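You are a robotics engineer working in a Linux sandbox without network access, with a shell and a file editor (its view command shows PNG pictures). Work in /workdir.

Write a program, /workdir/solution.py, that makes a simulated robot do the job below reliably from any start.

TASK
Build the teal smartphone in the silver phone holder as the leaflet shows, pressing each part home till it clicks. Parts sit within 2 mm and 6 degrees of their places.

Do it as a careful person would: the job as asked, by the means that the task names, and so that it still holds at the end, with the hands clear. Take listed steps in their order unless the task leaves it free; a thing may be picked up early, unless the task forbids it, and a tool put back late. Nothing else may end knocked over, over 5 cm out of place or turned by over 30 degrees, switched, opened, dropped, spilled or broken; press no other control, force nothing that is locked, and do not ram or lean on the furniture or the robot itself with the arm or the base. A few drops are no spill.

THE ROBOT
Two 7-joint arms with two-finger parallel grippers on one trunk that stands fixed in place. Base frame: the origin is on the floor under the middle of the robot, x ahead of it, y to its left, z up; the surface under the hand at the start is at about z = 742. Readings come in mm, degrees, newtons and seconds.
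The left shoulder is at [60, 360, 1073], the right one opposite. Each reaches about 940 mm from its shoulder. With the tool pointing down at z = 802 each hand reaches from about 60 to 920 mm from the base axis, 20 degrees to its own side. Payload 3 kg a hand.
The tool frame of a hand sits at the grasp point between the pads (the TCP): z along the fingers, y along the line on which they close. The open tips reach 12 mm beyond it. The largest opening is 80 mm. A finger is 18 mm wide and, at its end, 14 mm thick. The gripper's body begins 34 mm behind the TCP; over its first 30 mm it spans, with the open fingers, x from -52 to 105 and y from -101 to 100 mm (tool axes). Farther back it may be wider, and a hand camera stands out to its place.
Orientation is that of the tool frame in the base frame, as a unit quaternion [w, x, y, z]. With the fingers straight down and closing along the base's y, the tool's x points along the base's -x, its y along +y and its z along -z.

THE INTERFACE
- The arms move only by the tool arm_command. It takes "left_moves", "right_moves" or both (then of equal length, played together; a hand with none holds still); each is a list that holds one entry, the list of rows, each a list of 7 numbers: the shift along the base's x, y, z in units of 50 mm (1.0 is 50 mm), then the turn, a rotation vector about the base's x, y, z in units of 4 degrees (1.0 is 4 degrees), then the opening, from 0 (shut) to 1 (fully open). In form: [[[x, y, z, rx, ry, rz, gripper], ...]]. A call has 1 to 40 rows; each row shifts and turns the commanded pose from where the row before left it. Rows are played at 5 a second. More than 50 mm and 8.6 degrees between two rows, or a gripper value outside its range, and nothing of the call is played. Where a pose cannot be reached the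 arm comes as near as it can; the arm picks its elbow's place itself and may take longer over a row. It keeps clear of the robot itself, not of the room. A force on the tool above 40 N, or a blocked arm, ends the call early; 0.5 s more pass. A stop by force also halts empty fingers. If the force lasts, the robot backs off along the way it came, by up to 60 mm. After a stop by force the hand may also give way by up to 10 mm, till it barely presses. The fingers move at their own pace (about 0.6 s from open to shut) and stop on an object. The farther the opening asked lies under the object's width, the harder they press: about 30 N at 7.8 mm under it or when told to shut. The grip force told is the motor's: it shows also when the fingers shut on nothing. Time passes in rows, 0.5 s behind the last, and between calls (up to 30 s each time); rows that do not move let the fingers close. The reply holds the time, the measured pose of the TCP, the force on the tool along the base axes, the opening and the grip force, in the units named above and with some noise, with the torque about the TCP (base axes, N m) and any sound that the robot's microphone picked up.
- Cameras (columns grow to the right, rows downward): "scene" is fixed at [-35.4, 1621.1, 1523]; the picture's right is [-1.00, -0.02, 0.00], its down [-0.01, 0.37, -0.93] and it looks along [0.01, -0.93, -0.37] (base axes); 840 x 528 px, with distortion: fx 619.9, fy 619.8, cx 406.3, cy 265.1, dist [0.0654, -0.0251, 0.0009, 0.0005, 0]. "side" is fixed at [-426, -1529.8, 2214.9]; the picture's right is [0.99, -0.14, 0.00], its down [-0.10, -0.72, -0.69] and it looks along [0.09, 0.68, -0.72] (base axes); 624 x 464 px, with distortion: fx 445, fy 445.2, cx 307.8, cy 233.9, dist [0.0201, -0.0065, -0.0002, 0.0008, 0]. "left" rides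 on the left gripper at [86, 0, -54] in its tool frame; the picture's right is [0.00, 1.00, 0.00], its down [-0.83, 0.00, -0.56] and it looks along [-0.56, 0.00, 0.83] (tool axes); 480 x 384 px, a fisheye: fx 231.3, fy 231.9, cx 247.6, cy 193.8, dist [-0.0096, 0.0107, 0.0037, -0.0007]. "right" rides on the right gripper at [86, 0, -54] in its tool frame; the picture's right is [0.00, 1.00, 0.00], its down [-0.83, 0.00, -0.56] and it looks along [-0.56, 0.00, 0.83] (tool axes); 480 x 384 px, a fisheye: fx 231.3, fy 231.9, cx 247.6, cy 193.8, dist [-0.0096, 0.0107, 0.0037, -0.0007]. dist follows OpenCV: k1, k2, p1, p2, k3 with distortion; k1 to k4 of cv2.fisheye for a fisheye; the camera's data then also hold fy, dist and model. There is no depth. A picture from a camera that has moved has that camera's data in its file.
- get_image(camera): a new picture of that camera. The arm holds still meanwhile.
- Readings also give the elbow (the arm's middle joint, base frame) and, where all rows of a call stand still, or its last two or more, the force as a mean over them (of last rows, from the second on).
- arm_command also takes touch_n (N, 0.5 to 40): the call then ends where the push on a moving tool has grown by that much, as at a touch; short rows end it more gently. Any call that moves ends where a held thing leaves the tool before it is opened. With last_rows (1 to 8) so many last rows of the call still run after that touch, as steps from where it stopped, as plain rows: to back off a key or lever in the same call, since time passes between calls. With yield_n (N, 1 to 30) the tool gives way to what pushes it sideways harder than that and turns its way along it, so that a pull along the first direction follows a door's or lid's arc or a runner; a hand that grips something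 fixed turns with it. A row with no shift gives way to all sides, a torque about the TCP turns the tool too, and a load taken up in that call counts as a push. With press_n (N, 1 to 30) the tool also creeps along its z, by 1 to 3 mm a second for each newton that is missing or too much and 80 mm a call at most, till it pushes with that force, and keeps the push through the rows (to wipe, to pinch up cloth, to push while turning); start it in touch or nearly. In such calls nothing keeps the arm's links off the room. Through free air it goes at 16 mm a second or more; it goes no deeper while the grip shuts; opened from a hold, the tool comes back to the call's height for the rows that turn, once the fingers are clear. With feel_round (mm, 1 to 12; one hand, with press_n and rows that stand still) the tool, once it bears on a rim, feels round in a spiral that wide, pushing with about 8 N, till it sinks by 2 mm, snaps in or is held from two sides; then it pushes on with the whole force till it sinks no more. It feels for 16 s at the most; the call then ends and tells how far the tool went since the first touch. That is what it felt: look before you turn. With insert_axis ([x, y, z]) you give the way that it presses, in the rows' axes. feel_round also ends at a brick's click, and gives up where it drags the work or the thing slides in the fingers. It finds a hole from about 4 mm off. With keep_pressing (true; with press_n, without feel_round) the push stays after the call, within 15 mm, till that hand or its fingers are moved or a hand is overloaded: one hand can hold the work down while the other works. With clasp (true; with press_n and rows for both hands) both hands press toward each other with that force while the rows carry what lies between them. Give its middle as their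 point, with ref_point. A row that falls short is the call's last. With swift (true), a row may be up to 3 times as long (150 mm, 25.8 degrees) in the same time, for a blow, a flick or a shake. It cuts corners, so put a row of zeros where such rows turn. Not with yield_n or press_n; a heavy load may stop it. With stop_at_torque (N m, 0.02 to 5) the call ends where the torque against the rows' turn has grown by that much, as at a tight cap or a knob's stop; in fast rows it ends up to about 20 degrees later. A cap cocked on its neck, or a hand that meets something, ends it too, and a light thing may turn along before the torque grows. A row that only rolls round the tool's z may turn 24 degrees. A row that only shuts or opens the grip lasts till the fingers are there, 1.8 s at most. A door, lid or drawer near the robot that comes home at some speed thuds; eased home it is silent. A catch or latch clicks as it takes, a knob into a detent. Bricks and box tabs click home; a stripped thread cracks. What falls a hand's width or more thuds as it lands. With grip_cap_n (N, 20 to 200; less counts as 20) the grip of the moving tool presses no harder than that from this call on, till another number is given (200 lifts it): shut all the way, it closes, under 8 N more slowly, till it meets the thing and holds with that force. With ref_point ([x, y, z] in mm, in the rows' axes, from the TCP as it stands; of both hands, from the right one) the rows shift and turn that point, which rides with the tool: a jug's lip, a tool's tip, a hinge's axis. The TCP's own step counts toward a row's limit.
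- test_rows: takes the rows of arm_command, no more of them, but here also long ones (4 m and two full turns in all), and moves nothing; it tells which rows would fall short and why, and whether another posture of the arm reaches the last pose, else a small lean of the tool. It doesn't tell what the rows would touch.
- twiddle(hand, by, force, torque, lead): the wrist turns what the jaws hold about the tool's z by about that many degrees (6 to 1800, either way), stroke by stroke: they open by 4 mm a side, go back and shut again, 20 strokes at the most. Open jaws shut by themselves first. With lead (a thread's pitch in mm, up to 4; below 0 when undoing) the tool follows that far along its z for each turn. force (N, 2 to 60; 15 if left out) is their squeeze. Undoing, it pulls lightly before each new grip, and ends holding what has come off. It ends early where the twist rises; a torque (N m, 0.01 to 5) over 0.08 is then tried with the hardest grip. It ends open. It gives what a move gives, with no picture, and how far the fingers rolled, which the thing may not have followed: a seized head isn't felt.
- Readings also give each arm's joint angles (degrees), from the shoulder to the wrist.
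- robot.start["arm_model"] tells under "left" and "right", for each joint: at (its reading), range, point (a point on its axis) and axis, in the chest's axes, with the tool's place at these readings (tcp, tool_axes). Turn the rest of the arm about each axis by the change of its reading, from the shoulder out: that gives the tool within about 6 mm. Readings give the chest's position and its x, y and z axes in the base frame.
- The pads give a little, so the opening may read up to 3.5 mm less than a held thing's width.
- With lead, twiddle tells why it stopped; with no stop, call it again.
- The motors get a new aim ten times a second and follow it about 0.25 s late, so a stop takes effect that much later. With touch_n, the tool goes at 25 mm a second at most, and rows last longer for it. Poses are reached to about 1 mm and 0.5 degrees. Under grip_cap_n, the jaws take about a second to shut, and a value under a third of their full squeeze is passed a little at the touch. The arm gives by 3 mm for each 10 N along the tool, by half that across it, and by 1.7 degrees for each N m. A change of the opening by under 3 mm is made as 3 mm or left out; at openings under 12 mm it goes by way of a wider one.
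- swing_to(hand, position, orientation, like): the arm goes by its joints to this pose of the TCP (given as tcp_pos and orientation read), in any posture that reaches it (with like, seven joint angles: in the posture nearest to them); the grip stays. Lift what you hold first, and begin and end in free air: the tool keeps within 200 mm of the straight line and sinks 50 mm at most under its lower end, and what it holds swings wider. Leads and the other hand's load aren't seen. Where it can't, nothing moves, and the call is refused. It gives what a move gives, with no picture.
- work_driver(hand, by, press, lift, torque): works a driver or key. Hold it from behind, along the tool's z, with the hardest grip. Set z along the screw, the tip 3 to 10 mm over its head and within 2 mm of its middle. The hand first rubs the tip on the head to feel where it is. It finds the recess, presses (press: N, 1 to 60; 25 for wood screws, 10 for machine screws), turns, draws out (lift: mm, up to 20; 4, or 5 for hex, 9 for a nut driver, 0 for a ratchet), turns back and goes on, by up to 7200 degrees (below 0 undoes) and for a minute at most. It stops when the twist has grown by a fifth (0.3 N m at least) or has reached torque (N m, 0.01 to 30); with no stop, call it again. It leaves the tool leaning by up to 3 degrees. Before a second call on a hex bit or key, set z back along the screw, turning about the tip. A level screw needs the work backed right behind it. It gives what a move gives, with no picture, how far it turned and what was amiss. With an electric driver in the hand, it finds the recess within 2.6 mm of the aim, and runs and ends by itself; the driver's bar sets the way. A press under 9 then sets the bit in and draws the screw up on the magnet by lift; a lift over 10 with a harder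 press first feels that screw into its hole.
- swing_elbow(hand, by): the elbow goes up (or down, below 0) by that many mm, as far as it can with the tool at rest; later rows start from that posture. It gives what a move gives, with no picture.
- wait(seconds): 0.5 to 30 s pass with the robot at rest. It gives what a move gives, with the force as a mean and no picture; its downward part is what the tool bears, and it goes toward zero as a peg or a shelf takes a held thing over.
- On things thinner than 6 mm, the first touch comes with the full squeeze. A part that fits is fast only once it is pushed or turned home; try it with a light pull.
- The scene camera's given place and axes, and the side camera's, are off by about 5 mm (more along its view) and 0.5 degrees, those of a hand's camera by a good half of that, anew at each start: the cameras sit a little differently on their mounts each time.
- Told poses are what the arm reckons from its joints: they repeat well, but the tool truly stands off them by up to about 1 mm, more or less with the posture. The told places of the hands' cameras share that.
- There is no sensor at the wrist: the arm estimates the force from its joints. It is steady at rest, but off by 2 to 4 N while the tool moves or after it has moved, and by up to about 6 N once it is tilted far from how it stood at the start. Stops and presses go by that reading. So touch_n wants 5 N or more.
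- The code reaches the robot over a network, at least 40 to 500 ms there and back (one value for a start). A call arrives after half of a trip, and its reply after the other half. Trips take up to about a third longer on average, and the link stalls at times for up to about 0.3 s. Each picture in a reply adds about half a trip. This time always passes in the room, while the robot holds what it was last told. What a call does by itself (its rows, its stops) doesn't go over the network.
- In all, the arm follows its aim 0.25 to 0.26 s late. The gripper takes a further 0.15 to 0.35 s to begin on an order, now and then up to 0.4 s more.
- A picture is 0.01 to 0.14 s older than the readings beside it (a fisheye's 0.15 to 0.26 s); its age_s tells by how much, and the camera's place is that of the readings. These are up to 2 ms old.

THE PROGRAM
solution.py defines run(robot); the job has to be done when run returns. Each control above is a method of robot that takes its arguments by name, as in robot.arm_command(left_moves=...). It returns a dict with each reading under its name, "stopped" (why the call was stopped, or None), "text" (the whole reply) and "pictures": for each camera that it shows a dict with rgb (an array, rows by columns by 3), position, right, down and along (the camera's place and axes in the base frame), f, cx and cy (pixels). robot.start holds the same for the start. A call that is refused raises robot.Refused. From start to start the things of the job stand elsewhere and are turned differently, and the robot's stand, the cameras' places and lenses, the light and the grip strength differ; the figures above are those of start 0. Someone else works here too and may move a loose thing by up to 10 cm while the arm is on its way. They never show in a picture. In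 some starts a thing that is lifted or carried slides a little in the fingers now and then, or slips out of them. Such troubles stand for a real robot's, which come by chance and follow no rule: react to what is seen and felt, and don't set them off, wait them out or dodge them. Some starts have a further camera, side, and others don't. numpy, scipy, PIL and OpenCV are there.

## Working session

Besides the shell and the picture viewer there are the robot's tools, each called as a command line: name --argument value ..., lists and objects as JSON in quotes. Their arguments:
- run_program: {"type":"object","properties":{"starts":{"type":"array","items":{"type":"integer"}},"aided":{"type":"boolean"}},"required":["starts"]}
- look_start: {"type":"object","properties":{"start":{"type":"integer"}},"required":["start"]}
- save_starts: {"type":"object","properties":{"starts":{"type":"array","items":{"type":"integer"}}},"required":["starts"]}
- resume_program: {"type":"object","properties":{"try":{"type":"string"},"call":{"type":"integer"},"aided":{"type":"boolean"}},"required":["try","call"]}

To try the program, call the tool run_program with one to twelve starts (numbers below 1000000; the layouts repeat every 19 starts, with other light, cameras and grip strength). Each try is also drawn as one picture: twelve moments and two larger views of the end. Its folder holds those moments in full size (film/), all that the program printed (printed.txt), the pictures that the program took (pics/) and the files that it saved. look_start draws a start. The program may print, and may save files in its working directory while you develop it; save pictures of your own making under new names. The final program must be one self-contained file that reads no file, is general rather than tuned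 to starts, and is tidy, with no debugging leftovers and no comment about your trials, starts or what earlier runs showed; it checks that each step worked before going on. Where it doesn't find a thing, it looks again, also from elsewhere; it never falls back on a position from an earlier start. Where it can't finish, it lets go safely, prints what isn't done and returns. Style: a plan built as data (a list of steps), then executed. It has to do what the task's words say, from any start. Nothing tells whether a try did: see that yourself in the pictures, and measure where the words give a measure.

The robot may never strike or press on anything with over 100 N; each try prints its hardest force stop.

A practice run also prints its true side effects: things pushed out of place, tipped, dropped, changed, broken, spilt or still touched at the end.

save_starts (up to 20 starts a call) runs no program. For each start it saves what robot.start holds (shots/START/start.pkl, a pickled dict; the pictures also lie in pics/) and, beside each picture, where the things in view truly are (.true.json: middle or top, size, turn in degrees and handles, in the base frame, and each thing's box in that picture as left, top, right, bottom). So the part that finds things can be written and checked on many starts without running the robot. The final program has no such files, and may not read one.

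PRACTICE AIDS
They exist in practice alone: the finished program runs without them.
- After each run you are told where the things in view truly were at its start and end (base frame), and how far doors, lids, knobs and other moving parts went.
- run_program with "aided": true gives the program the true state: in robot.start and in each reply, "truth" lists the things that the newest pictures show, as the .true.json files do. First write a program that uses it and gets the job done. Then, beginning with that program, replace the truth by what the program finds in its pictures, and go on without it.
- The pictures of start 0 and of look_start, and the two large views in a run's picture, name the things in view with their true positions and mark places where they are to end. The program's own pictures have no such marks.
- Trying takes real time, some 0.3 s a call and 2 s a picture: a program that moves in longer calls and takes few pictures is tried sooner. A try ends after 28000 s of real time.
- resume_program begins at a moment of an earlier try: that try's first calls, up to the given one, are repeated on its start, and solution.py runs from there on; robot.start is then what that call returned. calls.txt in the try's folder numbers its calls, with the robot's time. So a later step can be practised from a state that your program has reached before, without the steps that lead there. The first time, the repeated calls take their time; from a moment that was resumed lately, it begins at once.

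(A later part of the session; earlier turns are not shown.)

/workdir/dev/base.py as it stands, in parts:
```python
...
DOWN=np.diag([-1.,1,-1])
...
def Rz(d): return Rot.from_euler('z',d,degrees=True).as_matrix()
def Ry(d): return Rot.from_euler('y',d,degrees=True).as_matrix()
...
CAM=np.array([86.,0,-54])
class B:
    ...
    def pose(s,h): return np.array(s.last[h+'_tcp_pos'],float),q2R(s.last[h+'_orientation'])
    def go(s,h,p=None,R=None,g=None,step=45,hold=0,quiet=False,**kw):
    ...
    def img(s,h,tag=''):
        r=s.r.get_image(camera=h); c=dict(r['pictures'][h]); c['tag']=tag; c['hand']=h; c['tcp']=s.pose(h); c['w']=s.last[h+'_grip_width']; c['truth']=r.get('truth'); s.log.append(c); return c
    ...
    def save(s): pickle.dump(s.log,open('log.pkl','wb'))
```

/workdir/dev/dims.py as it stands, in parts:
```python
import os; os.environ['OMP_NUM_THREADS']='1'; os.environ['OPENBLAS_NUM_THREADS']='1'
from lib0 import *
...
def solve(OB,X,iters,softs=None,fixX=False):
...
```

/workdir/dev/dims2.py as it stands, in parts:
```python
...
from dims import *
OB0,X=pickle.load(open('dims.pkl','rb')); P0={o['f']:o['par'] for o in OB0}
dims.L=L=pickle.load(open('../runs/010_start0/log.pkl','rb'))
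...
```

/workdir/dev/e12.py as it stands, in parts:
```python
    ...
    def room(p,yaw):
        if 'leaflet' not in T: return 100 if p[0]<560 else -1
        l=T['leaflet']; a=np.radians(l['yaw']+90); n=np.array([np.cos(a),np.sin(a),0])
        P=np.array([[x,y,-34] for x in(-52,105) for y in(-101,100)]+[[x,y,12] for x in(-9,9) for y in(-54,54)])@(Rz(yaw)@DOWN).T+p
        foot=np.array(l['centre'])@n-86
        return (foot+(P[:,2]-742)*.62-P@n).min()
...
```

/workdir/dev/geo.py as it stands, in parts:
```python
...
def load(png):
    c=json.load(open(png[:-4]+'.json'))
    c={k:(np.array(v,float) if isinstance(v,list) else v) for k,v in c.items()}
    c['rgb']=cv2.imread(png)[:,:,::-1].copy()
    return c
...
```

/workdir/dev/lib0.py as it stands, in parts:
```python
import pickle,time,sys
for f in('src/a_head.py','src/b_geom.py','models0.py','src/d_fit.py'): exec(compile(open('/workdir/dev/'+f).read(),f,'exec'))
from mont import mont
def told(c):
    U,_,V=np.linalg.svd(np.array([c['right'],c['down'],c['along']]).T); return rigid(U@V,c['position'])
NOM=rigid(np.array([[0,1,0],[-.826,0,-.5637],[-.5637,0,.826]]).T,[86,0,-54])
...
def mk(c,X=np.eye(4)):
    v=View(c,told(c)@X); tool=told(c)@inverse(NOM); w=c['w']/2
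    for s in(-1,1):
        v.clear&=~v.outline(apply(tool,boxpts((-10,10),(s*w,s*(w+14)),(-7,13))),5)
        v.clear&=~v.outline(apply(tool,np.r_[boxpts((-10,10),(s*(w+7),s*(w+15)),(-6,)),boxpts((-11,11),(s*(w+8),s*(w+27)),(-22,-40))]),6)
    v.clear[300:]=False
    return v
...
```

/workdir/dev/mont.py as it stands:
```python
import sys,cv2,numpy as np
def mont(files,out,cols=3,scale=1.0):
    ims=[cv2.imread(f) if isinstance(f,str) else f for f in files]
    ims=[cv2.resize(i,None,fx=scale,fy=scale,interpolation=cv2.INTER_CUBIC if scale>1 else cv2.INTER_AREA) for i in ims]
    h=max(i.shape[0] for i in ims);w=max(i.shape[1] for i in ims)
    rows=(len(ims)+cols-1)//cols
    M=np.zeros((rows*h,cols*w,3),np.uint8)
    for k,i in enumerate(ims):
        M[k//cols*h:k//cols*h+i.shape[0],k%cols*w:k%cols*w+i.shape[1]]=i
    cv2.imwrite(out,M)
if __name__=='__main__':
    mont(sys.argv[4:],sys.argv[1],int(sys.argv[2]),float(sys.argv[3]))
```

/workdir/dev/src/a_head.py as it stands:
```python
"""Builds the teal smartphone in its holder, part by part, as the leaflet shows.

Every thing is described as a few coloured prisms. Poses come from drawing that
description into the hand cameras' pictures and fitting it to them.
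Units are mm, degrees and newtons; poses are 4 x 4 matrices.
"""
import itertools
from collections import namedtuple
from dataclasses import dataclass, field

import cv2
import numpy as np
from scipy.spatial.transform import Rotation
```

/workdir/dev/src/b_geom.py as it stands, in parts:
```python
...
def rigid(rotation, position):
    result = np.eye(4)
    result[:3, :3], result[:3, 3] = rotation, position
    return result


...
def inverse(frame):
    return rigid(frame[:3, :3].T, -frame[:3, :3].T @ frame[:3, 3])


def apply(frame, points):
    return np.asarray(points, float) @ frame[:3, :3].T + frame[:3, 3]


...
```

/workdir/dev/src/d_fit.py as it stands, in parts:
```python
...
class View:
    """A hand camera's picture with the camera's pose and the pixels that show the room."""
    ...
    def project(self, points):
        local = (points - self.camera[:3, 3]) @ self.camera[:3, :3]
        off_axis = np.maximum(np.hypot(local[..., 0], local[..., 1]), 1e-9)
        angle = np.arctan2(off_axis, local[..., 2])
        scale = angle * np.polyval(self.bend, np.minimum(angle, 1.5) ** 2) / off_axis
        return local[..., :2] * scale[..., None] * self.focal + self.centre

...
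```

```bash
cd /workdir/dev; cat > t2.py <<'E'
from lib0 import *
import glob
ims=[]
for s in (2,14):
    L=[c for c in pickle.load(open(glob.glob(f'../runs/*_start{s}')[0]+'/log.pkl','rb')) if c['tag']=='survey']
    X,Y=np.meshgrid(np.arange(950,250,-1.5),np.arange(500,-680,-1.5),indexing='ij'); P=np.dstack([X,Y,X*0+742])
    acc=0;W=0
    for c in L:
        v=mk(c); px=v.project(P).astype(np.float32); im=cv2.remap(v.rgb,px[...,0],px[...,1],1); ok=cv2.remap(v.clear.astype(np.float32),px[...,0],px[...,1],1)
        w=(ok>.99)*(200/np.linalg.norm(P-v.camera[:3,3],axis=2))**12; acc=acc+im*w[...,None]; W=W+w
    ims.append((acc/(W[...,None]+1e-12))[:,:,::-1].clip(0,255).astype(np.uint8))
mont(ims,'/workdir/v/a.png',2,1)
E
python t2.py
```

```text
(no output)
```

View /workdir/v/a.png

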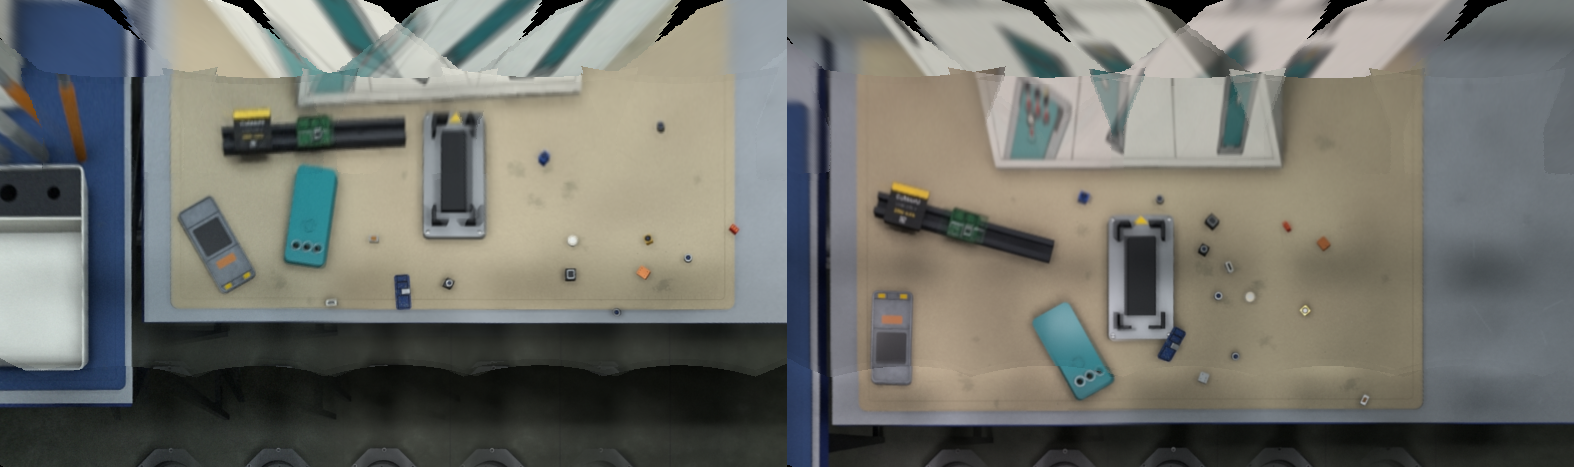

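```bash
cd /workdir/dev; cat > e13.py <<'E'
def run(robot):
    b=B(robot)
    b.go('left',[480,100,1000],DOWN,1,quiet=2)
    b.go('right',[480,-260,1000],Rz(90)@DOWN,1,quiet=2)
    R=Rz(90)@Ry(-56)@DOWN
    b.go('right',np.array([480,-230,1034])-R@CAM,R)
    b.go('left',[480,20,1000],DOWN,1,quiet=2)
    for y in (0,-90,-180):
        b.go('left',[480,20,1000],Rz(y)@DOWN,1 if y!=-180 else 0,hold=2); c=b.img('right','h%d'%y); c['other']=b.pose('left')
    b.go('left',[480,20,1000],Rz(-90)@DOWN,0,hold=2); c=b.img('right','hc'); c['other']=b.pose('left')
    b.go('left',[480,0,1130],Rz(-90)@DOWN,1,hold=2); c=b.img('right','hu'); c['other']=b.pose('left')
    b.go('left',[480,0,1130],Rz(0)@DOWN,1,hold=2); c=b.img('right','hv'); c['other']=b.pose('left')
    b.save()
E
cd ..; cat dev/base.py dev/e13.py > solution.py
```

```text
(no output)
```

run_program --starts '[0]'

```text
start 0: the program ran to its end; ended at 28 s after 16 calls; force stops 0; side effects: none; picture: runs/014_start0/film.png
truly, at the start (base frame, mm): phone frame middle [537.0, 46.0, 745.0], turned -97.0 degrees; main board middle [718.0, 179.0, 756.0], turned -106.0 degrees; charging board middle [566.0, 235.0, 745.0], turned 33.0 degrees; processor shield middle [515.0, -375.0, 744.0], turned -106.0 degrees; radio shield middle [669.0, -393.0, 744.0], turned -179.0 degrees; earpiece middle [647.0, -242.0, 745.0], turned 136.0 degrees; main camera middle [757.0, -155.0, 745.0], turned 26.0 degrees; wide camera middle [555.0, -247.0, 745.0], turned -16.0 degrees; zoom camera middle [609.0, -263.0, 745.0], turned -68.0 degrees; loudspeaker middle [467.0, -417.0, 745.0], turned -18.0 degrees; vibration unit middle [531.0, -307.0, 744.0], turned -51.0 degrees; headphone port middle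 [477.0, -24.0, 745.0], turned 63.0 degrees; slim battery middle [743.0, 265.0, 756.0], turned -106.0 degrees; back cover middle [508.0, 150.0, 748.0], turned -100.0 degrees; lens cap middle [511.0, -189.0, 744.0], turned -142.0 degrees; lens cap middle [556.0, -383.0, 744.0], turned 98.0 degrees
truly, at the end (base frame, mm): phone frame middle [537.0, 46.0, 745.0], turned -97.0 degrees; main board middle [718.0, 179.0, 756.0], turned -106.0 degrees; charging board middle [566.0, 235.0, 745.0], turned 33.0 degrees; processor shield middle [515.0, -375.0, 744.0], turned -106.0 degrees; radio shield middle [669.0, -393.0, 744.0], turned -179.0 degrees; earpiece middle [647.0, -242.0, 745.0], turned 136.0 degrees; main camera middle [757.0, -155.0, 745.0], turned 26.0 degrees; wide camera middle [555.0, -247.0, 745.0], turned -16.0 degrees; zoom camera middle [609.0, -263.0, 745.0], turned -68.0 degrees; loudspeaker middle [467.0, -417.0, 745.0], turned -18.0 degrees; vibration unit middle [531.0, -307.0, 744.0], turned -51.0 degrees; headphone port middle [477.0, -24.0, 745.0], turned 63.0 degrees; slim battery middle [743.0, 265.0, 756.0], turned -106.0 degrees; back cover middle [508.0, 150.0, 748.0], turned -100.0 degrees; lens cap middle [511.0, -189.0, 744.0], turned -142.0 degrees; lens cap middle [556.0, -383.0, 744.0], turned 98.0 degrees
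right go [ 480.  -137.1 1075.1] at [ 480.4 -136.4 1074.8] [-0.1  0.1  0. ] 7.2 F [1.1, -0.6, -1.5] w 79.9 0.0 []
left go [ 480.   20. 1000.] at [479.9  19.6 999.3] [-0.1 -0.1  0.1] 9.7 F [0.9, 0.7, -0.3] w 79.9 0.0 []
left go [ 480.   20. 1000.] at [480.3  19.2 999.2] [ 0.1  0.1 -0.2] 13.6 F [0.1, -1.3, -2.3] w 79.9 0.0 []
left go [ 480.   20. 1000.] at [479.9  18.9 999.4] [ 0.2 -0.2 -0.2] 17.6 F [1.0, 0.6, -2.6] w 0.0 23.1 []
left go [ 480.   20. 1000.] at [480.4  19.5 999.6] [ 0.1  0.2 -0. ] 21.5 F [1.0, 0.5, -2.9] w 0.0 23.9 []
left go [ 480.    0. 1130.] at [ 4.7970e+02 -7.0000e-01  1.1302e+03] [-0.   0.2  0.1] 23.6 F [2.2, -0.7, -2.9] w 79.9 0.0 []
left go [ 480.    0. 1130.] at [ 4.8010e+02 -7.0000e-01  1.1299e+03] [-0.2 -0.1 -0.1] 27.6 F [0.6, -1.5, -1.4] w 79.9 0.1 []
```

```bash
cd /workdir/dev; cat > t3.py <<'E'
from lib0 import *
OB,X=pickle.load(open('dims.pkl','rb'))
L=pickle.load(open('../runs/014_start0/log.pkl','rb')); ims=[]
for c in L:
    v=View(c,told(c)@X['right']); T=rigid(c['other'][1],c['other'][0]); e=apply(inverse(T),v.camera[:3,3])
    ax=1 if abs(e[0])>abs(e[1]) else 0
    if c['tag'] in('hu','hv'):
        U,V=np.meshgrid(np.arange(-130,130,.5),np.arange(-130,130,.5)); P=np.dstack([U,V,U*0-36]); 
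    else:
        U,V=np.meshgrid(np.arange(-130,130,.5),np.arange(-230,30,.5)); P=np.dstack([U*(ax==0),U*(ax==1),V])
    px=v.project(apply(T,P)).astype(np.float32); im=cv2.remap(v.rgb,px[...,0],px[...,1],cv2.INTER_CUBIC); im=((im.clip(0,255)/255)**.6*280).clip(0,255).astype(np.uint8)[:,:,::-1].copy()
    for u in range(-120,130,20):
        for w in range(int(V[0,0])+10,int(V[-1,0]),20):
            cv2.circle(im,(int((u+130)*2),int((w-V[0,0])*2)),1,(0,0,255),-1)
            if u==-120: cv2.putText(im,str(w),(0,int((w-V[0,0])*2)),0,.35,(0,0,255))
        cv2.putText(im,str(u),(int((u+130)*2)-10,10),0,.35,(0,0,255))
    cv2.putText(im,c['tag']+' '+'xy'[ax]+str(e.round()),(100,30),0,.5,(0,255,255)); ims.append(im)
mont(ims,'/workdir/v/a.png',3,1)
E
python t3.py
```

```text
(no output)
```

View /workdir/v/a.png

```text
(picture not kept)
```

```bash
cd /workdir/dev; mkdir -p old; cp -r src old/src0; sed -i "s#'src/a_head.py','src/b_geom.py','models0.py','src/d_fit.py'#'old/src0/a_head.py','old/src0/b_geom.py','models0.py','old/src0/d_fit.py'#" lib0.py; cd src; rm -f *.py
cat > a_head.py <<'E'
"""Builds the teal smartphone in its holder, part by part, as the leaflet shows.

Every thing is described as a few coloured prisms. Its pose comes from drawing that
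description into the hand cameras' pictures and fitting it to them. Each part is picked,
laid on its socket, checked there, and pressed with the fingertips till it is heard to snap.

Units are mm, degrees and newtons; poses are 4 x 4 matrices. A hand's pose has its origin
between the fingertips, z up the hand, y along the closing line and x away from its camera.
"""
import itertools
from collections import Counter, namedtuple
from dataclasses import dataclass, field

import cv2
import numpy as np
from scipy.optimize import least_squares
from scipy.spatial.transform import Rotation
E
cat > b_geom.py <<'E'


# ---------------------------------------------------------------- poses

def pose(x=0.0, y=0.0, z=0.0, yaw=0.0):
    c, s = np.cos(np.radians(yaw)), np.sin(np.radians(yaw))
    return np.array([[c, -s, 0, x], [s, c, 0, y], [0, 0, 1, z], [0, 0, 0, 1]], float)


def rigid(rotation, position=(0, 0, 0)):
    result = np.eye(4)
    result[:3, :3], result[:3, 3] = rotation, position
    return result


def turn(vector):
    return Rotation.from_rotvec(vector, degrees=True).as_matrix()


def nudged(frame, twist):
    """Shifts a frame and turns it about its own origin, both in its parent's axes."""
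    return rigid(turn(twist[3:]) @ frame[:3, :3], frame[:3, 3] + twist[:3])


def twist_between(start, end):
    rotation = Rotation.from_matrix(end[:3, :3] @ start[:3, :3].T)
    return np.r_[end[:3, 3] - start[:3, 3], rotation.as_rotvec(degrees=True)]


def inverse(frame):
    return rigid(frame[:3, :3].T, -frame[:3, :3].T @ frame[:3, 3])


def apply(frame, points):
    return np.asarray(points, float) @ frame[:3, :3].T + frame[:3, 3]


def yaw_of(frame):
    return np.degrees(np.arctan2(frame[1, 0] - frame[0, 1], frame[0, 0] + frame[1, 1]))


def tilt_of(frame):
    return np.degrees(np.arccos(np.clip(frame[2, 2], -1, 1)))


def levelled(frame, share=1.0):
    """The frame with that share of its tilt taken out."""
    return nudged(frame, share * twist_between(frame, pose(*frame[:3, 3], yaw_of(frame))))


def raised(frame, height):
    return pose(z=height) @ frame


def apart(one, other):
    """Distance of two frames, seen from above."""
    return float(np.hypot(*(one[:2, 3] - other[:2, 3])))


def wrapped(angle):
    return (angle + 180) % 360 - 180


def grid(xs, ys, zs):
    return np.array(list(itertools.product(xs, ys, zs)), float)


# ---------------------------------------------------------------- shapes

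Prism = namedtuple("Prism", "colour outline bottom top hole")


def rect(width, length, x=0.0, y=0.0, radius=0.0):
    """A rectangle's outline, counter-clockwise, with rounded corners."""
    points = []
    for quarter, (sx, sy) in enumerate([(1, 1), (-1, 1), (-1, -1), (1, -1)]):
        for angle in np.radians(90 * quarter + np.linspace(0, 90, min(4, int(radius + 1.5)))):
            points.append([x + sx * (width / 2 - radius) + radius * np.cos(angle),
                           y + sy * (length / 2 - radius) + radius * np.sin(angle)])
    return np.array(points)


def disc(diameter, x=0.0, y=0.0):
    angles = np.linspace(0, 2 * np.pi, 20 if diameter > 7 else 12, endpoint=False)
    return np.c_[x + diameter / 2 * np.cos(angles), y + diameter / 2 * np.sin(angles)]


def solid(colour, outline, bottom, top, hole=None):
    return Prism(colour, np.asarray(outline, float), bottom, top, hole)


def mark(colour, outline, z, hole=None):
    return solid(colour, outline, z, z, hole)


def subdivided(outline, longest=18.0):
    """Adds points along long edges, which the fisheye bends."""
    ends = np.roll(outline, -1, axis=0)
    return np.concatenate([np.linspace(a, b, int(np.linalg.norm(b - a) / longest) + 1, endpoint=False)
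                           for a, b in zip(outline, ends)])


def bounds(outline):
    """Middle and half size of the box round an outline."""
    low, high = outline.min(axis=0), outline.max(axis=0)
    return np.r_[low + high, high - low] / 2


class Shape:
    """Upright prisms, cut into layers that can be painted from the bottom up."""

    def __init__(self, prisms):
        levels = {p.top for p in prisms} | set(np.arange(2.0, 20.0, 2.0))
        self.lids, lid_points, walls, self.wall_faces = [], [], [], []
        for prism in prisms:
            rings = [subdivided(prism.outline)] + ([] if prism.hole is None else [subdivided(prism.hole[::-1])])
            spans = []
            for ring in rings:
                first = sum(map(len, lid_points))
                spans.append(slice(first, first + len(ring)))
                lid_points.append(np.c_[ring, np.full(len(ring), prism.top)])
            self.lids.append((prism.top, prism.colour, spans))
            cuts = sorted({prism.bottom} | {z for z in levels if prism.bottom < z <= prism.top})
            for ring, (low, high) in itertools.product(rings, zip(cuts, cuts[1:])):
                for a, b in zip(ring, np.roll(ring, -1, axis=0)):
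                    facing = round(np.arctan2(a[0] - b[0], b[1] - a[1]) / (np.pi / 2))
                    walls.append([[*a, low], [*b, low], [*b, high], [*a, high]])
                    self.wall_faces.append(((low + high) / 2, prism.colour, facing))
        self.lid_points, self.walls = np.concatenate(lid_points), np.array(walls)
        self.points = np.concatenate([self.lid_points, self.walls[:, 0]])
        self.height = self.points[:, 2].max()
        self.radius = np.linalg.norm(self.points[:, :2], axis=1).max()
        self.blocks = np.array([[*bounds(p.outline), p.top, *([0, 0] if p.hole is None else bounds(p.hole)[2:])]
                                for p in prisms if p.top > p.bottom])

    def strokes(self, project, eye, size):
        """The faces turned to the eye that fall on a canvas: height, order, colour, facing and pixels."""
        along, sight = self.walls[:, 1] - self.walls[:, 0], eye - self.walls[:, :2].mean(axis=1)
        front = np.flatnonzero(along[:, 1] * sight[:, 0] > along[:, 0] * sight[:, 1])
        quads, lids = project(self.walls[front]), project(self.lid_points)
        shown = ((quads.max(axis=1) > 0) & (quads.min(axis=1) < size)).all(axis=1)
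        quads, lids = np.round(quads * 16).astype(np.int32), np.round(lids * 16).astype(np.int32)
        distance = np.linalg.norm(sight[:, :2], axis=1)
        for index, quad in zip(front[shown], quads[shown]):
            height, colour, facing = self.wall_faces[index]
            yield height, -distance[index], colour, facing, [quad]
        for order, (height, colour, spans) in enumerate(self.lids):
            yield height, order, colour, None, [lids[span] for span in spans]

    def gaps(self, points):
        """How far points, in the shape's own axes, stay from it. Room above it counts double."""
        offset = np.abs(points[:, None, :2] - self.blocks[:, :2])
        outside = (offset - self.blocks[:, 2:4]).max(axis=2)
        in_hole = (self.blocks[:, 5:] - offset).min(axis=2)
        above = 2 * (points[:, None, 2] - self.blocks[:, 4])
        return np.maximum(np.maximum(outside, above), np.where(self.blocks[:, 5] > 0, in_hole, -np.inf)).min(axis=1)
E
cat > c_parts.py <<'E'


# ---------------------------------------------------------------- the things of the job

COLOURS = dict(
    ground=(140, 135, 110), silver=(130, 135, 140), black=(30, 30, 32), rubber=(38, 40, 42), yellow=(190, 160, 20),
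    screw=(170, 175, 180), frame=(95, 100, 108), rim=(105, 112, 120), glass=(20, 20, 22), foil=(52, 54, 56),
    copper=(150, 90, 50), gold=(190, 165, 40), green=(35, 85, 48), blue=(35, 55, 110), steel=(120, 125, 130),
    teal=(20, 115, 120), white=(175, 180, 178), plastic=(38, 38, 40), lens=(30, 45, 90), brass=(135, 105, 30),
    cobalt=(35, 70, 140), red=(150, 35, 25), amber=(130, 85, 20), text=(80, 82, 82), label=(80, 72, 36))
SIDE_SHADE = 0.55
BOARD_TOP, RIM_TOP = 1.3, 2.55
PAD_TOP, FRAME_FLOOR, COVER_TOP = 14.0, 3.3, 10.0

# Where a part is gripped and pressed: middle, size, the lowest and highest point for the fingertips,
# and the hand's yaws that close on it (0 closes along the part's y).
Handle = namedtuple("Handle", "x y width length low top yaws")


@dataclass(eq=False)
class Part:
    name: str
    shape: Shape
    handle: Handle = None
    symmetry: int = 1

    @property
    def small(self):
        return self.shape.radius < 15

    def likes(self, frame):
        """All poses in which the part looks and fits as in this one."""
        return [frame @ pose(yaw=360 * k / self.symmetry) for k in range(self.symmetry)]


@dataclass(eq=False)
class Thing:
    """A part at a pose; for a small one also how well each kind of part explains its pictures."""
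    part: Part
    pose: np.ndarray
    merits: dict = field(default_factory=dict)

    def points(self):
        return apply(self.pose, self.part.shape.points)

    def gaps(self, points):
        return self.part.shape.gaps(apply(inverse(self.pose), points))


def module(name, colour, width, length, height, *marks):
    """A small block with marks on its top."""
    prisms = [solid(colour, rect(width, length, radius=0.8), 0, height)] + [mark(c, o, height) for c, o in marks]
    handle = Handle(0, 0, width, length, 1.3, height, (0, 90))
    return Part(name, Shape(prisms), handle, 4 if width == length else 2)


def button(name, colour, diameter, height, *marks):
    """A small round part with marks on its top."""
    prisms = [solid(colour, disc(diameter), 0, height)] + [mark(c, o, height) for c, o in marks]
    return Part(name, Shape(prisms), Handle(0, 0, diameter, diameter, 1.3, height, (0,)), 24)


def socket(colour, width, length, x, y):
    return solid(colour, rect(width + 2.5, length + 2.5, x, y), BOARD_TOP, RIM_TOP, rect(width + 0.95, length + 0.95, x, y))


def vents(spacing):
    return [("black", disc(1.1, x, y)) for x in (-spacing, spacing) for y in (-4, 0, 4)]


def holder_prisms():
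    prisms = [solid("silver", rect(93.7, 179.2, radius=7.2), 1.3, 8.45), solid("rubber", rect(43.6, 111.2), 8.45, PAD_TOP),
              mark("yellow", [[-11, 76.8], [11, 76.8], [0, 87.7]], 8.45)]
    for sx, sy in itertools.product((-1, 1), repeat=2):
        prisms += [solid("black", rect(4.84, 23.84, sx * 32.86, sy * 63.18), 8.45, 17.8),
                   solid("black", rect(17, 4.84, sx * 21.94, sy * 72.68), 8.45, 17.8),
                   solid("screw", disc(6.5, sx * 40.6, sy * 83.65), 8.45, 10.8)]
    return prisms


def frame_prisms():
    outline = rect(60, 140, radius=7.7)
    return [solid("glass", outline, 0, 1.7), solid("frame", outline, 1.7, FRAME_FLOOR),
            solid("rim", rect(56.25, 136.1, radius=5.7), FRAME_FLOOR, 5.6, rect(53.8, 133.7, radius=4.7)),
            *[solid("rim", rect(53.8, 0.7, 0, y), FRAME_FLOOR, 4.6) for y in (-42.4, 14.1, 57.85)],
            *[solid("rim", rect(0.7, 8.7, x, 62.5), FRAME_FLOOR, 4.6) for x in (-8.55, 8.55)],
            *[solid("gold", rect(10, 5.8, x, 62.4), FRAME_FLOOR, 3.9) for x in (-16, 16)],
            mark("foil", rect(44, 46, 0, -13.8, 2.5), FRAME_FLOOR), mark("copper", rect(30, 12, 0, 27.9, 1.5), FRAME_FLOOR)]


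def cover_prisms():
    prisms = [solid("teal", rect(60, 140, radius=7.8), 0, COVER_TOP),
              solid("teal", disc(17.6, 0, 16), COVER_TOP, 11.65, disc(15.8, 0, 16))]
    for x in (-16, 0, 16):
        prisms += [solid("steel", disc(14.8, x, 46.7), COVER_TOP, 11.65, disc(12.5, x, 46.7)),
                   mark("plastic", disc(8.8, x, 46.7), COVER_TOP)]
    return prisms


HOLDER = Part("phone holder", Shape(holder_prisms()))
REST = Part("board rest", Shape([solid("plastic", rect(270, 30), 0, 11), mark("black", rect(270, 16), 11)]), symmetry=2)
LEAFLET = Part("leaflet", Shape([solid("white", rect(310, 430, 155, 0), -6, 0)]))
FRAME = Part("phone frame", Shape(frame_prisms()), Handle(0, 0, 60, 140, 1.3, 3.3, (90, 270)))
COVER = Part("back cover", Shape(cover_prisms()), Handle(0, -4, 60, 130, 3, COVER_TOP, (90, 270)))
CHARGING_BOARD = Part("charging board", Shape([
    solid("blue", rect(52.5, 23.1, radius=4), 0, BOARD_TOP), socket("black", 17, 15, -14.45, 0),
    socket("black", 8, 14, 9.63, 0), socket("black", 7, 13, 20.1, 0),
    solid("silver", rect(7.5, 12.4, 0, -4.4), BOARD_TOP, 5.4)]), Handle(0, -4.4, 7.5, 12.4, 3.1, 5.4, (0, 90, 180, 270)))
MAIN_BOARD = Part("main board", Shape([
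    solid("green", rect(52.8, 41.4, radius=2.5), 0, BOARD_TOP), socket("black", 13, 13, -16, 10.5),
    socket("black", 11, 11, 0, 10.5), socket("black", 11, 14, 16, 10.5), socket("steel", 16, 14, -15.6, -10.4),
    socket("steel", 13, 14, 16, -10.4), solid("silver", rect(10, 14, 0.5, -10), BOARD_TOP, 6),
    mark("rubber", rect(6.8, 5.9, 0.5, -11.9), 6)]), Handle(0.5, -10, 10, 14, 3.2, 6, (0, 90, 180, 270)))
BATTERY = Part("battery", Shape([
    solid("plastic", rect(52, 54, radius=2), 0, 6), mark("yellow", rect(52, 9.7, 0, 22.15, 1), 6),
    mark("text", rect(8, 8, 0, -20), 6), mark("text", rect(33, 4.5, 0, 8.5), 6),
    mark("label", rect(29, 4, 0, -10.3), 6)]), Handle(0, 0, 52, 54, 1.8, 6, (90, 270)))
EARPIECE = module("earpiece", "white", 15, 7.4, 6, ("black", rect(10.75, 3.6, radius=1.2)))
RADIO_SHIELD = module("radio shield", "steel", 13, 14, 4.1, *vents(3.5))
PROCESSOR_SHIELD = module("processor shield", "copper", 16, 14, 4.1, *vents(5))
MAIN_CAMERA = module("main camera", "plastic", 13, 13, 6.8, ("steel", disc(9.6)), ("glass", disc(6.5)), ("lens", disc(3.2)))
WIDE_CAMERA = module("wide camera", "brass", 11, 11, 6.15, ("black", disc(9.3)), ("lens", disc(3)))
ZOOM_CAMERA = module("zoom camera", "cobalt", 11, 14, 6.75, ("black", disc(9.3)), ("lens", disc(3)))
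LOUDSPEAKER = module("loudspeaker", "plastic", 17, 15, 6.05,
                     ("silver", rect(13.2, 11.2, radius=2.5)), ("plastic", rect(10.2, 8.2, radius=1.5)))
VIBRATION_UNIT = module("vibration unit", "steel", 8, 14, 4.9, ("amber", rect(5, 8, radius=0.8)))
HEADPHONE_PORT = module("headphone port", "red", 7, 13, 5.4, *[("gold", rect(4, 1.55, 0, y)) for y in (-4, 0, 4)])
LENS_CAP = button("lens cap", "black", 12, 3.8, ("steel", disc(11.2)), ("glass", disc(7.6)), ("lens", disc(3.5)))
READER = button("fingerprint reader", "white", 15, 3.7, ("silver", disc(12)), ("white", disc(11)))


# ---------------------------------------------------------------- the plan

# A part goes to a place on its parent. With a brace, one fingertip holds the phone down at that
# point of the parent while the other presses: a press beyond the holder's pad would tip it.
Step = namedtuple("Step", "part parent place snaps brace", defaults=(True, None))


def build_plan():
    """The leaflet's panels in order. Within a panel, parts that need more finger room come first."""
    return [
        Step(FRAME, HOLDER, pose(0, 0, PAD_TOP), snaps=False),
        Step(CHARGING_BOARD, FRAME, pose(0, -54.65, FRAME_FLOOR)),
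        Step(MAIN_BOARD, FRAME, pose(0, 36, FRAME_FLOOR)),
        Step(EARPIECE, FRAME, pose(0, 62.5, FRAME_FLOOR), brace=(0, 20)),
        Step(RADIO_SHIELD, MAIN_BOARD, pose(16, -10.4, BOARD_TOP)),
        Step(PROCESSOR_SHIELD, MAIN_BOARD, pose(-15.6, -10.4, BOARD_TOP)),
        Step(WIDE_CAMERA, MAIN_BOARD, pose(0, 10.5, BOARD_TOP)),
        Step(MAIN_CAMERA, MAIN_BOARD, pose(-16, 10.5, BOARD_TOP)),
        Step(ZOOM_CAMERA, MAIN_BOARD, pose(16, 10.5, BOARD_TOP)),
        Step(LOUDSPEAKER, CHARGING_BOARD, pose(-14.45, 0, BOARD_TOP)),
        Step(VIBRATION_UNIT, CHARGING_BOARD, pose(9.63, 0, BOARD_TOP)),
        Step(HEADPHONE_PORT, CHARGING_BOARD, pose(20.1, 0, BOARD_TOP)),
        Step(BATTERY, FRAME, pose(0, -14.15, FRAME_FLOOR)),
        Step(COVER, FRAME, pose(0, 0, FRAME_FLOOR)),
        *[Step(LENS_CAP, COVER, pose(x, 46.7, COVER_TOP)) for x in (0, -16, 16)],
        Step(READER, COVER, pose(0, 16, COVER_TOP)),
    ]
E
cat > d_fit.py <<'E'


# ---------------------------------------------------------------- fitting things to pictures

LENS_FIELD = 1.0
COLOUR_STIFFNESS = 0.3
NOISE_FACTOR = 20
OPPONENTS = np.array([[0.58, 0.58, 0.58], [1.8, -1.8, 0], [1.0, 1.0, -2.0]], np.float32).T

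Match = namedtuple("Match", "normal pull score likeness")
Fit = namedtuple("Fit", "pose score likeness normal")


def finger_corners(opening):
    """The corners of each finger's tip and of its flaring root, in the hand's axes."""
    for side in (-1, 1):
        edges = side * (opening / 2 + np.array([0, 14, 7, 28]))
        yield grid((-9.5, 9.5), edges[:2], (0, 19))
        yield np.r_[grid((-10, 10), edges[1:3], (15,)), grid((-11, 11), edges[2:], (33, 50))]


class View:
    """A hand camera's picture, with the poses of hand and camera and the pixels that show the room."""

    def __init__(self, picture, hand, mount, opening, tint=1.0):
        self.rgb = (picture["rgb"] * tint).astype(np.float32)
        self.focal = np.array([picture["f"], picture["fy"]])
        self.centre = np.array([picture["cx"], picture["cy"]])
        self.bend = np.r_[np.asarray(picture["dist"])[::-1], 1.0]
        self.hand, self.camera = hand, hand @ mount
        pixels = np.indices(self.rgb.shape[:2])[::-1].transpose(1, 2, 0)
        rays = self.rays(pixels) @ hand[:3, :3]
        in_field = np.linalg.norm((pixels - self.centre) / self.focal, axis=2) < LENS_FIELD
        self.clear = in_field & (rays[..., 0] < -2.05 * rays[..., 2])
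        for corners in finger_corners(opening):
            self.hide(apply(hand, corners), 3)

    def project(self, points):
        local = (points - self.camera[:3, 3]) @ self.camera[:3, :3]
        off_axis = np.maximum(np.hypot(local[..., 0], local[..., 1]), 1e-9)
        angle = np.arctan2(off_axis, local[..., 2])
        scale = angle * np.polyval(self.bend, np.minimum(angle, 1.5) ** 2) / off_axis
        return local[..., :2] * scale[..., None] * self.focal + self.centre

    def rays(self, pixels):
        flat = (pixels - self.centre) / self.focal
        angle = bent = np.maximum(np.hypot(flat[..., 0], flat[..., 1]), 1e-9)
        for _ in range(3):
            angle = bent / np.polyval(self.bend, angle ** 2)
        local = np.concatenate([flat * (np.sin(angle) / bent)[..., None], np.cos(angle)[..., None]], axis=-1)
        return local @ self.camera[:3, :3].T

    def on_plane(self, pixels, frame, z):
        """Where the pixels' rays meet the plane at height z of a frame."""
        rays, eye = self.rays(pixels), self.camera[:3, 3]
        reach = (z - (eye - frame[:3, 3]) @ frame[:3, 2]) / np.minimum(rays @ frame[:3, 2], -1e-3)
        return eye + rays * reach[..., None]

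    def outline(self, points, margin):
        """Mask of the points' convex hull in the picture."""
        mask = np.zeros(self.rgb.shape[:2], np.uint8)
        hull = cv2.convexHull(np.round(self.project(points)).astype(np.int32))
        cv2.fillPoly(mask, [hull], 1)
        cv2.polylines(mask, [hull], True, 1, 2 * margin)
        return mask > 0

    def hide(self, points, margin):
        self.clear = self.clear & ~self.outline(points, margin)

    def share_seen(self, points):
        pixels = np.clip(self.project(points).astype(int), -1, self.clear.shape[::-1]) + 1
        return float(np.pad(self.clear, 1)[pixels[:, 1], pixels[:, 0]].mean())


def paint(things, backdrop, size, project, eye):
    """A picture of face numbers, and each number's face: its colour, its facing and whether it is of the things."""
    strokes, faces = [], {("ground", None, False): 0}
    for thing in [*backdrop, *things]:
        shape, frame = thing.part.shape, thing.pose
        corners = project(apply(frame, shape.points[::3]))
        if (corners.max(axis=0) < -size / 2).any() or (corners.min(axis=0) > 1.5 * size).any():
            continue
        base = frame[2, 3] + (shape.points[:, :2] @ frame[2, :2]).max()
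        quarters, own = round((yaw_of(frame) - yaw_of(things[0].pose)) / 90), thing in things
        for height, order, colour, facing, rings in shape.strokes(
                lambda points: project(apply(frame, points)), apply(inverse(frame), eye), size):
            face = colour, None if facing is None else (facing + quarters) % 4, own
            strokes.append((base + height, order, faces.setdefault(face, len(faces)), rings))
    canvas = np.zeros(size[::-1], np.uint8)
    for _, _, number, rings in sorted(strokes, key=lambda stroke: stroke[:2]):
        cv2.fillPoly(canvas, rings, number, cv2.LINE_8, 4)
    return canvas, list(faces)


def usual_colours(faces):
    return np.array([np.multiply(COLOURS[colour], 1.0 if facing is None else SIDE_SHADE)
                     for colour, facing, _ in faces], np.float32)


def coverage(view, things, backdrop, around, margin):
    """The window round some points, the faces that show in it, and each face's share of each pixel."""
    pixels = view.project(around)
    low = np.maximum(np.floor(pixels.min(axis=0)).astype(int) - margin, 0)
    high = np.minimum(np.ceil(pixels.max(axis=0)).astype(int) + margin, view.clear.shape[::-1])
    width, height = high - low
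    if min(width, height) < 2 * margin:
        return None
    fine = 3 if width * height > 10000 else 5
    canvas, faces = paint(things, backdrop, (high - low) * fine,
                          lambda points: (view.project(points) - low + 0.5) * fine - 0.5, view.camera[:3, 3])
    shown = np.bincount(canvas.ravel(), minlength=len(faces)) > 0
    cells = np.add.outer(np.arange(height * fine) // fine * width, np.arange(width * fine) // fine)
    counts = np.bincount((cells * shown.sum() + (np.cumsum(shown) - 1)[canvas]).ravel(), minlength=width * height * shown.sum())
    shares = counts.reshape(height, width, -1).astype(np.float32) / fine ** 2
    return np.s_[low[1]:high[1], low[0]:high[0]], list(itertools.compress(faces, shown)), shares


def smoothed(stack, sigma):
    return cv2.GaussianBlur(stack, (2 * int(2.5 * sigma + 0.5) + 1,) * 2, sigma).reshape(stack.shape) if sigma else stack


def compare(view, things, backdrop=(), soften=0.0, focus=None):
    """How things agree with a picture, and which twist about the first of them would improve that.

    The pixels near their edges count, or all within the hull of the focus points. The score is the share
    of the picture's detail that is explained when each face may take any colour, so that the light matters
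    little; the likeness is that share when each face has its usual colour.
    """
    reach = int(4 + 2 * soften)
    points = np.concatenate([thing.points() for thing in things])
    drawn = coverage(view, things, backdrop, points if focus is None else focus, reach + 2)
    if drawn is None:
        return None
    window, faces, shares = drawn
    own = np.array([face[2] for face in faces])
    body = shares[..., own].sum(axis=2, keepdims=True)
    if focus is None:
        tones = shares @ (own * np.arange(1, len(faces) + 1)).astype(np.float32)
        flat = cv2.morphologyEx(tones, cv2.MORPH_GRADIENT, np.ones((2, 2))) < 0.2
        used = view.clear[window] & (cv2.distanceTransform(flat.astype(np.uint8), cv2.DIST_L2, 3) < reach)
    else:
        used = view.clear[window] & view.outline(focus, 1)[window]
    if used.sum() < 40 or not own.any():
        return None
    blur = float(np.hypot(0.8, soften))
    basis = smoothed(np.dstack([shares, smoothed(body, 3.0) * (1 - body)]), blur)
    weight, box = used.astype(np.float32)[..., None], (2 * reach + 1,) * 2
    spread = cv2.blur(weight, box)[used][:, None]

    def detail(stack):
        return stack[used] - cv2.blur(stack * weight, box).reshape(stack.shape)[used] / spread

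    picture, pattern = detail(smoothed(view.rgb[window], soften)), detail(basis)
    usual = np.r_[usual_colours(faces), [np.multiply(COLOURS["ground"], -0.3)]].astype(np.float32)
    expected, seen = pattern @ usual @ OPPONENTS, picture @ OPPONENTS
    gain = float(np.clip((expected * seen).sum() / ((expected ** 2).sum() + 1), 0.45, 1.8))
    likeness = 1 - float(((seen - gain * expected) ** 2).sum() / ((seen ** 2).sum() + 1))
    trust, ridge = np.ones((len(picture), 1), np.float32), COLOUR_STIFFNESS * np.eye(len(usual))
    for _ in range(2):
        weighted = pattern * trust
        gram = np.linalg.inv(weighted.T @ pattern + ridge)
        colours = (gram @ (weighted.T @ picture + COLOUR_STIFFNESS * gain * usual)).astype(np.float32)
        error = picture - pattern @ colours
        misfit = (error ** 2).mean(axis=1, keepdims=True)
        trust = 1 / (1 + misfit / (9 * np.median(misfit) + 4))
    score = 1 - float((error ** 2).sum() / ((picture ** 2).sum() + 1))

    model, frame = basis @ colours, things[0].pose
    moves = np.minimum(8 * smoothed(body, blur), 1)
    slopes = detail(moves * np.dstack([np.gradient(model, axis=1), np.gradient(model, axis=0)]))
    rows, columns = np.nonzero(used)
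    depth = 0.7 * apply(inverse(frame), points)[:, 2].max()
    spots = view.on_plane(np.c_[columns + window[1].start, rows + window[0].start], frame, depth)
    here = view.project(spots)
    shifts = np.stack([view.project(spots + 0.1 * axis) - here for axis in np.eye(3)], axis=2) * 10
    turns = np.cross((spots - frame[:3, 3])[:, None], shifts) * np.radians(1)
    flow = np.concatenate([shifts, turns], axis=2).astype(np.float32)
    change = -(slopes[:, :3, None] * flow[:, None, 0] + slopes[:, 3:, None] * flow[:, None, 1])
    absorbed = ((pattern * trust).T @ change.reshape(len(change), -1)).reshape(-1, 3, 6)
    trusted = (change * trust[..., None]).reshape(-1, 6)
    normal = trusted.T @ change.reshape(-1, 6) - sum(absorbed[:, c].T @ gram @ absorbed[:, c] for c in range(3))
    noise = NOISE_FACTOR * (float((trust * misfit).mean()) + 1) * (1 + soften) ** 2
    return Match(normal / noise, trusted.T @ error.ravel() / noise, score, likeness)


def carried(things, frame):
    """The things moved together, so that the first comes to the frame."""
    motion = frame @ inverse(things[0].pose)
    return [Thing(thing.part, motion @ thing.pose) for thing in things]


def fit(views, things, slack, backdrop=(), softens=(2.0, 1.0, 0.0), expected=None):
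    """Refines the pose of things that move together, in all views at once.

    The slack tells how far each of the six freedoms may be from the expected pose, in that pose's axes.
    """
    frame = things[0].pose
    expected = frame if expected is None else expected
    axes = np.kron(np.eye(2), expected[:3, :3])
    prior = axes @ np.diag(1 / np.square(slack)) @ axes.T
    for soften in softens:
        for _ in range(8):
            matches = [match for view in views if (match := compare(view, carried(things, frame), backdrop, soften))]
            if not matches:
                return Fit(things[0].pose, 0.0, 0.0, np.zeros((6, 6)))
            normal = sum(match.normal for match in matches)
            step = np.linalg.solve(normal + prior, sum(match.pull for match in matches) + prior @ twist_between(frame, expected))
            size = np.linalg.norm(step[:3]) + np.radians(np.linalg.norm(step[3:])) * things[0].part.shape.radius
            frame = nudged(frame, step * min(1.0, (1.5 + 1.5 * soften) / max(size, 1e-9)))
            if size < 0.07 + 0.15 * soften:
                break
    return Fit(frame, float(np.mean([m.score for m in matches])), float(np.mean([m.likeness for m in matches])), normal)
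E
cd ..; cat > lib.py <<'E'
import os; os.environ['OMP_NUM_THREADS']='1'; os.environ['OPENBLAS_NUM_THREADS']='1'
import pickle,time,sys,glob
for f in sorted(glob.glob('/workdir/dev/src/*.py')): exec(compile(open(f).read(),f,'exec'))
cv2.setNumThreads(1)
from mont import mont
np.set_printoptions(suppress=True,linewidth=170)
def told(c):
    U,_,V=np.linalg.svd(np.array([c['right'],c['down'],c['along']]).T); return rigid(U@V,c['position'])
def mkv(c,X=np.eye(4),tint=1.):
    H=rigid(c['tcp'][1]@np.diag([-1.,1,-1]),c['tcp'][0])@pose(z=-12.5)
    return View(c,H,inverse(H)@told(c)@X,c['w'],tint)
def overlay(v,things,z=4,margin=12,backdrop=()):
    px=v.project(np.concatenate([t.points() for t in things])); lo=np.maximum(px.min(0).astype(int)-margin,0); hi=np.minimum(px.max(0).astype(int)+margin,(480,384))
    im=v.rgb[lo[1]:hi[1],lo[0]:hi[0]].copy(); im[~v.clear[lo[1]:hi[1],lo[0]:hi[0]]]*=.6
    im=cv2.resize(im,None,fx=z,fy=z,interpolation=cv2.INTER_CUBIC); im=(np.clip(im/255,0,1)**.7*290).clip(0,255).astype(np.uint8)[:,:,::-1].copy()
    cv,_=paint(things,backdrop,np.array(im.shape[1::-1]),lambda p:(v.project(p)-lo+.5)*z-.5,v.camera[:3,3])
    e=(cv!=np.roll(cv,1,0))|(cv!=np.roll(cv,1,1)); im[e]=im[e]*.4+np.array([0,0,255])*.6
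    return im
def show(T): return np.r_[T[:3,3],yaw_of(T),tilt_of(T)].round(2)
def label(im,s): cv2.putText(im,s,(3,14),0,.45,(0,255,255),1); return im
E
cat > t4.py <<'E'
from lib import *
X=pickle.load(open('dims.pkl','rb'))[1]
L=pickle.load(open('../runs/012_start0/log.pkl','rb'))
H=Thing(HOLDER,pose(630.5,-79.3,742,-90)); built=[]
for s in build_plan()[:14]:
    par=next(t for t in [H]+built if t.part is s.parent); built.append(Thing(s.part,par.pose@s.place))
ims=[]
for tag,n in(('tip6',4),('wide6',7),('port6',12),('bat7',13),('cov7',14)):
    c=next(c for c in L if c['tag']==tag); v=mkv(c,X[c['hand']]); t0=time.time()
    G=[H]+built[:n]; r=fit([v],G,(2,2,1,.3,.3,1),softens=(2,1)); G=carried(G,r.pose); t1=time.time()
    r1=fit([v],G[:1],(1,1,.5,.2,.2,.5),G[1:],(0,)); r2=fit([v],G[1:],(.5,.5,.3,.1,.1,.3),[Thing(HOLDER,r1.pose)],(0,)); t2=time.time()
    P=carried(G[1:],r2.pose); r3=fit([v],P[-1:],(1,1,.3,1,1,4),[Thing(HOLDER,r1.pose)]+P[:-1],(1,0)); t3=time.time()
    print(tag,show(r1.pose),show(inverse(r1.pose)@r2.pose),show(inverse(P[-1].pose)@r3.pose),np.round([r.score,r1.score,r2.score,r3.score,r3.likeness],2),np.round([t1-t0,t2-t1,t3-t2],2))
    if tag in('port6','cov7'): ims.append(overlay(v,[Thing(HOLDER,r1.pose)]+P,4))
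mont(ims,'/workdir/v/a.png',2,.75)
E
python t4.py
```

```text
tip6 [630.77 -79.36 741.97 -89.91   0.09] [-0.35 -0.25 13.98  0.01  0.21] [-0.03  0.04  0.11  0.25  0.48] [0.76 0.64 0.75 0.95 0.84] [0.34 0.46 0.02]
wide6 [630.62 -79.23 741.8  -90.02   0.36] [-0.16 -0.17 14.19 -0.03  0.19] [-0.05  0.08  0.17  0.48  0.19] [0.81 0.74 0.74 0.86 0.61] [0.28 0.36 0.02]
port6 [630.88 -79.37 742.01 -89.97   0.22] [-0.17  0.28 14.66  0.09  0.25] [-0.19 -0.13  0.05 -0.47  0.79] [0.79 0.67 0.78 0.95 0.55] [0.31 0.41 0.01]
bat7 [630.4  -78.92 742.16 -90.09   0.14] [ 0.33  0.5  14.33 -0.02  0.23] [-0.05  0.11  0.05 -0.04  1.32] [0.74 0.67 0.68 0.52 0.45] [0.51 0.74 0.16]
cov7 [630.24 -79.05 742.33 -90.19   0.16] [ 0.12  0.7  14.4  -0.06  0.29] [-0.01  0.01 -0.03 -0.02  0.07] [0.8  0.77 0.9  0.9  0.69] [0.17 0.28 0.15]
```

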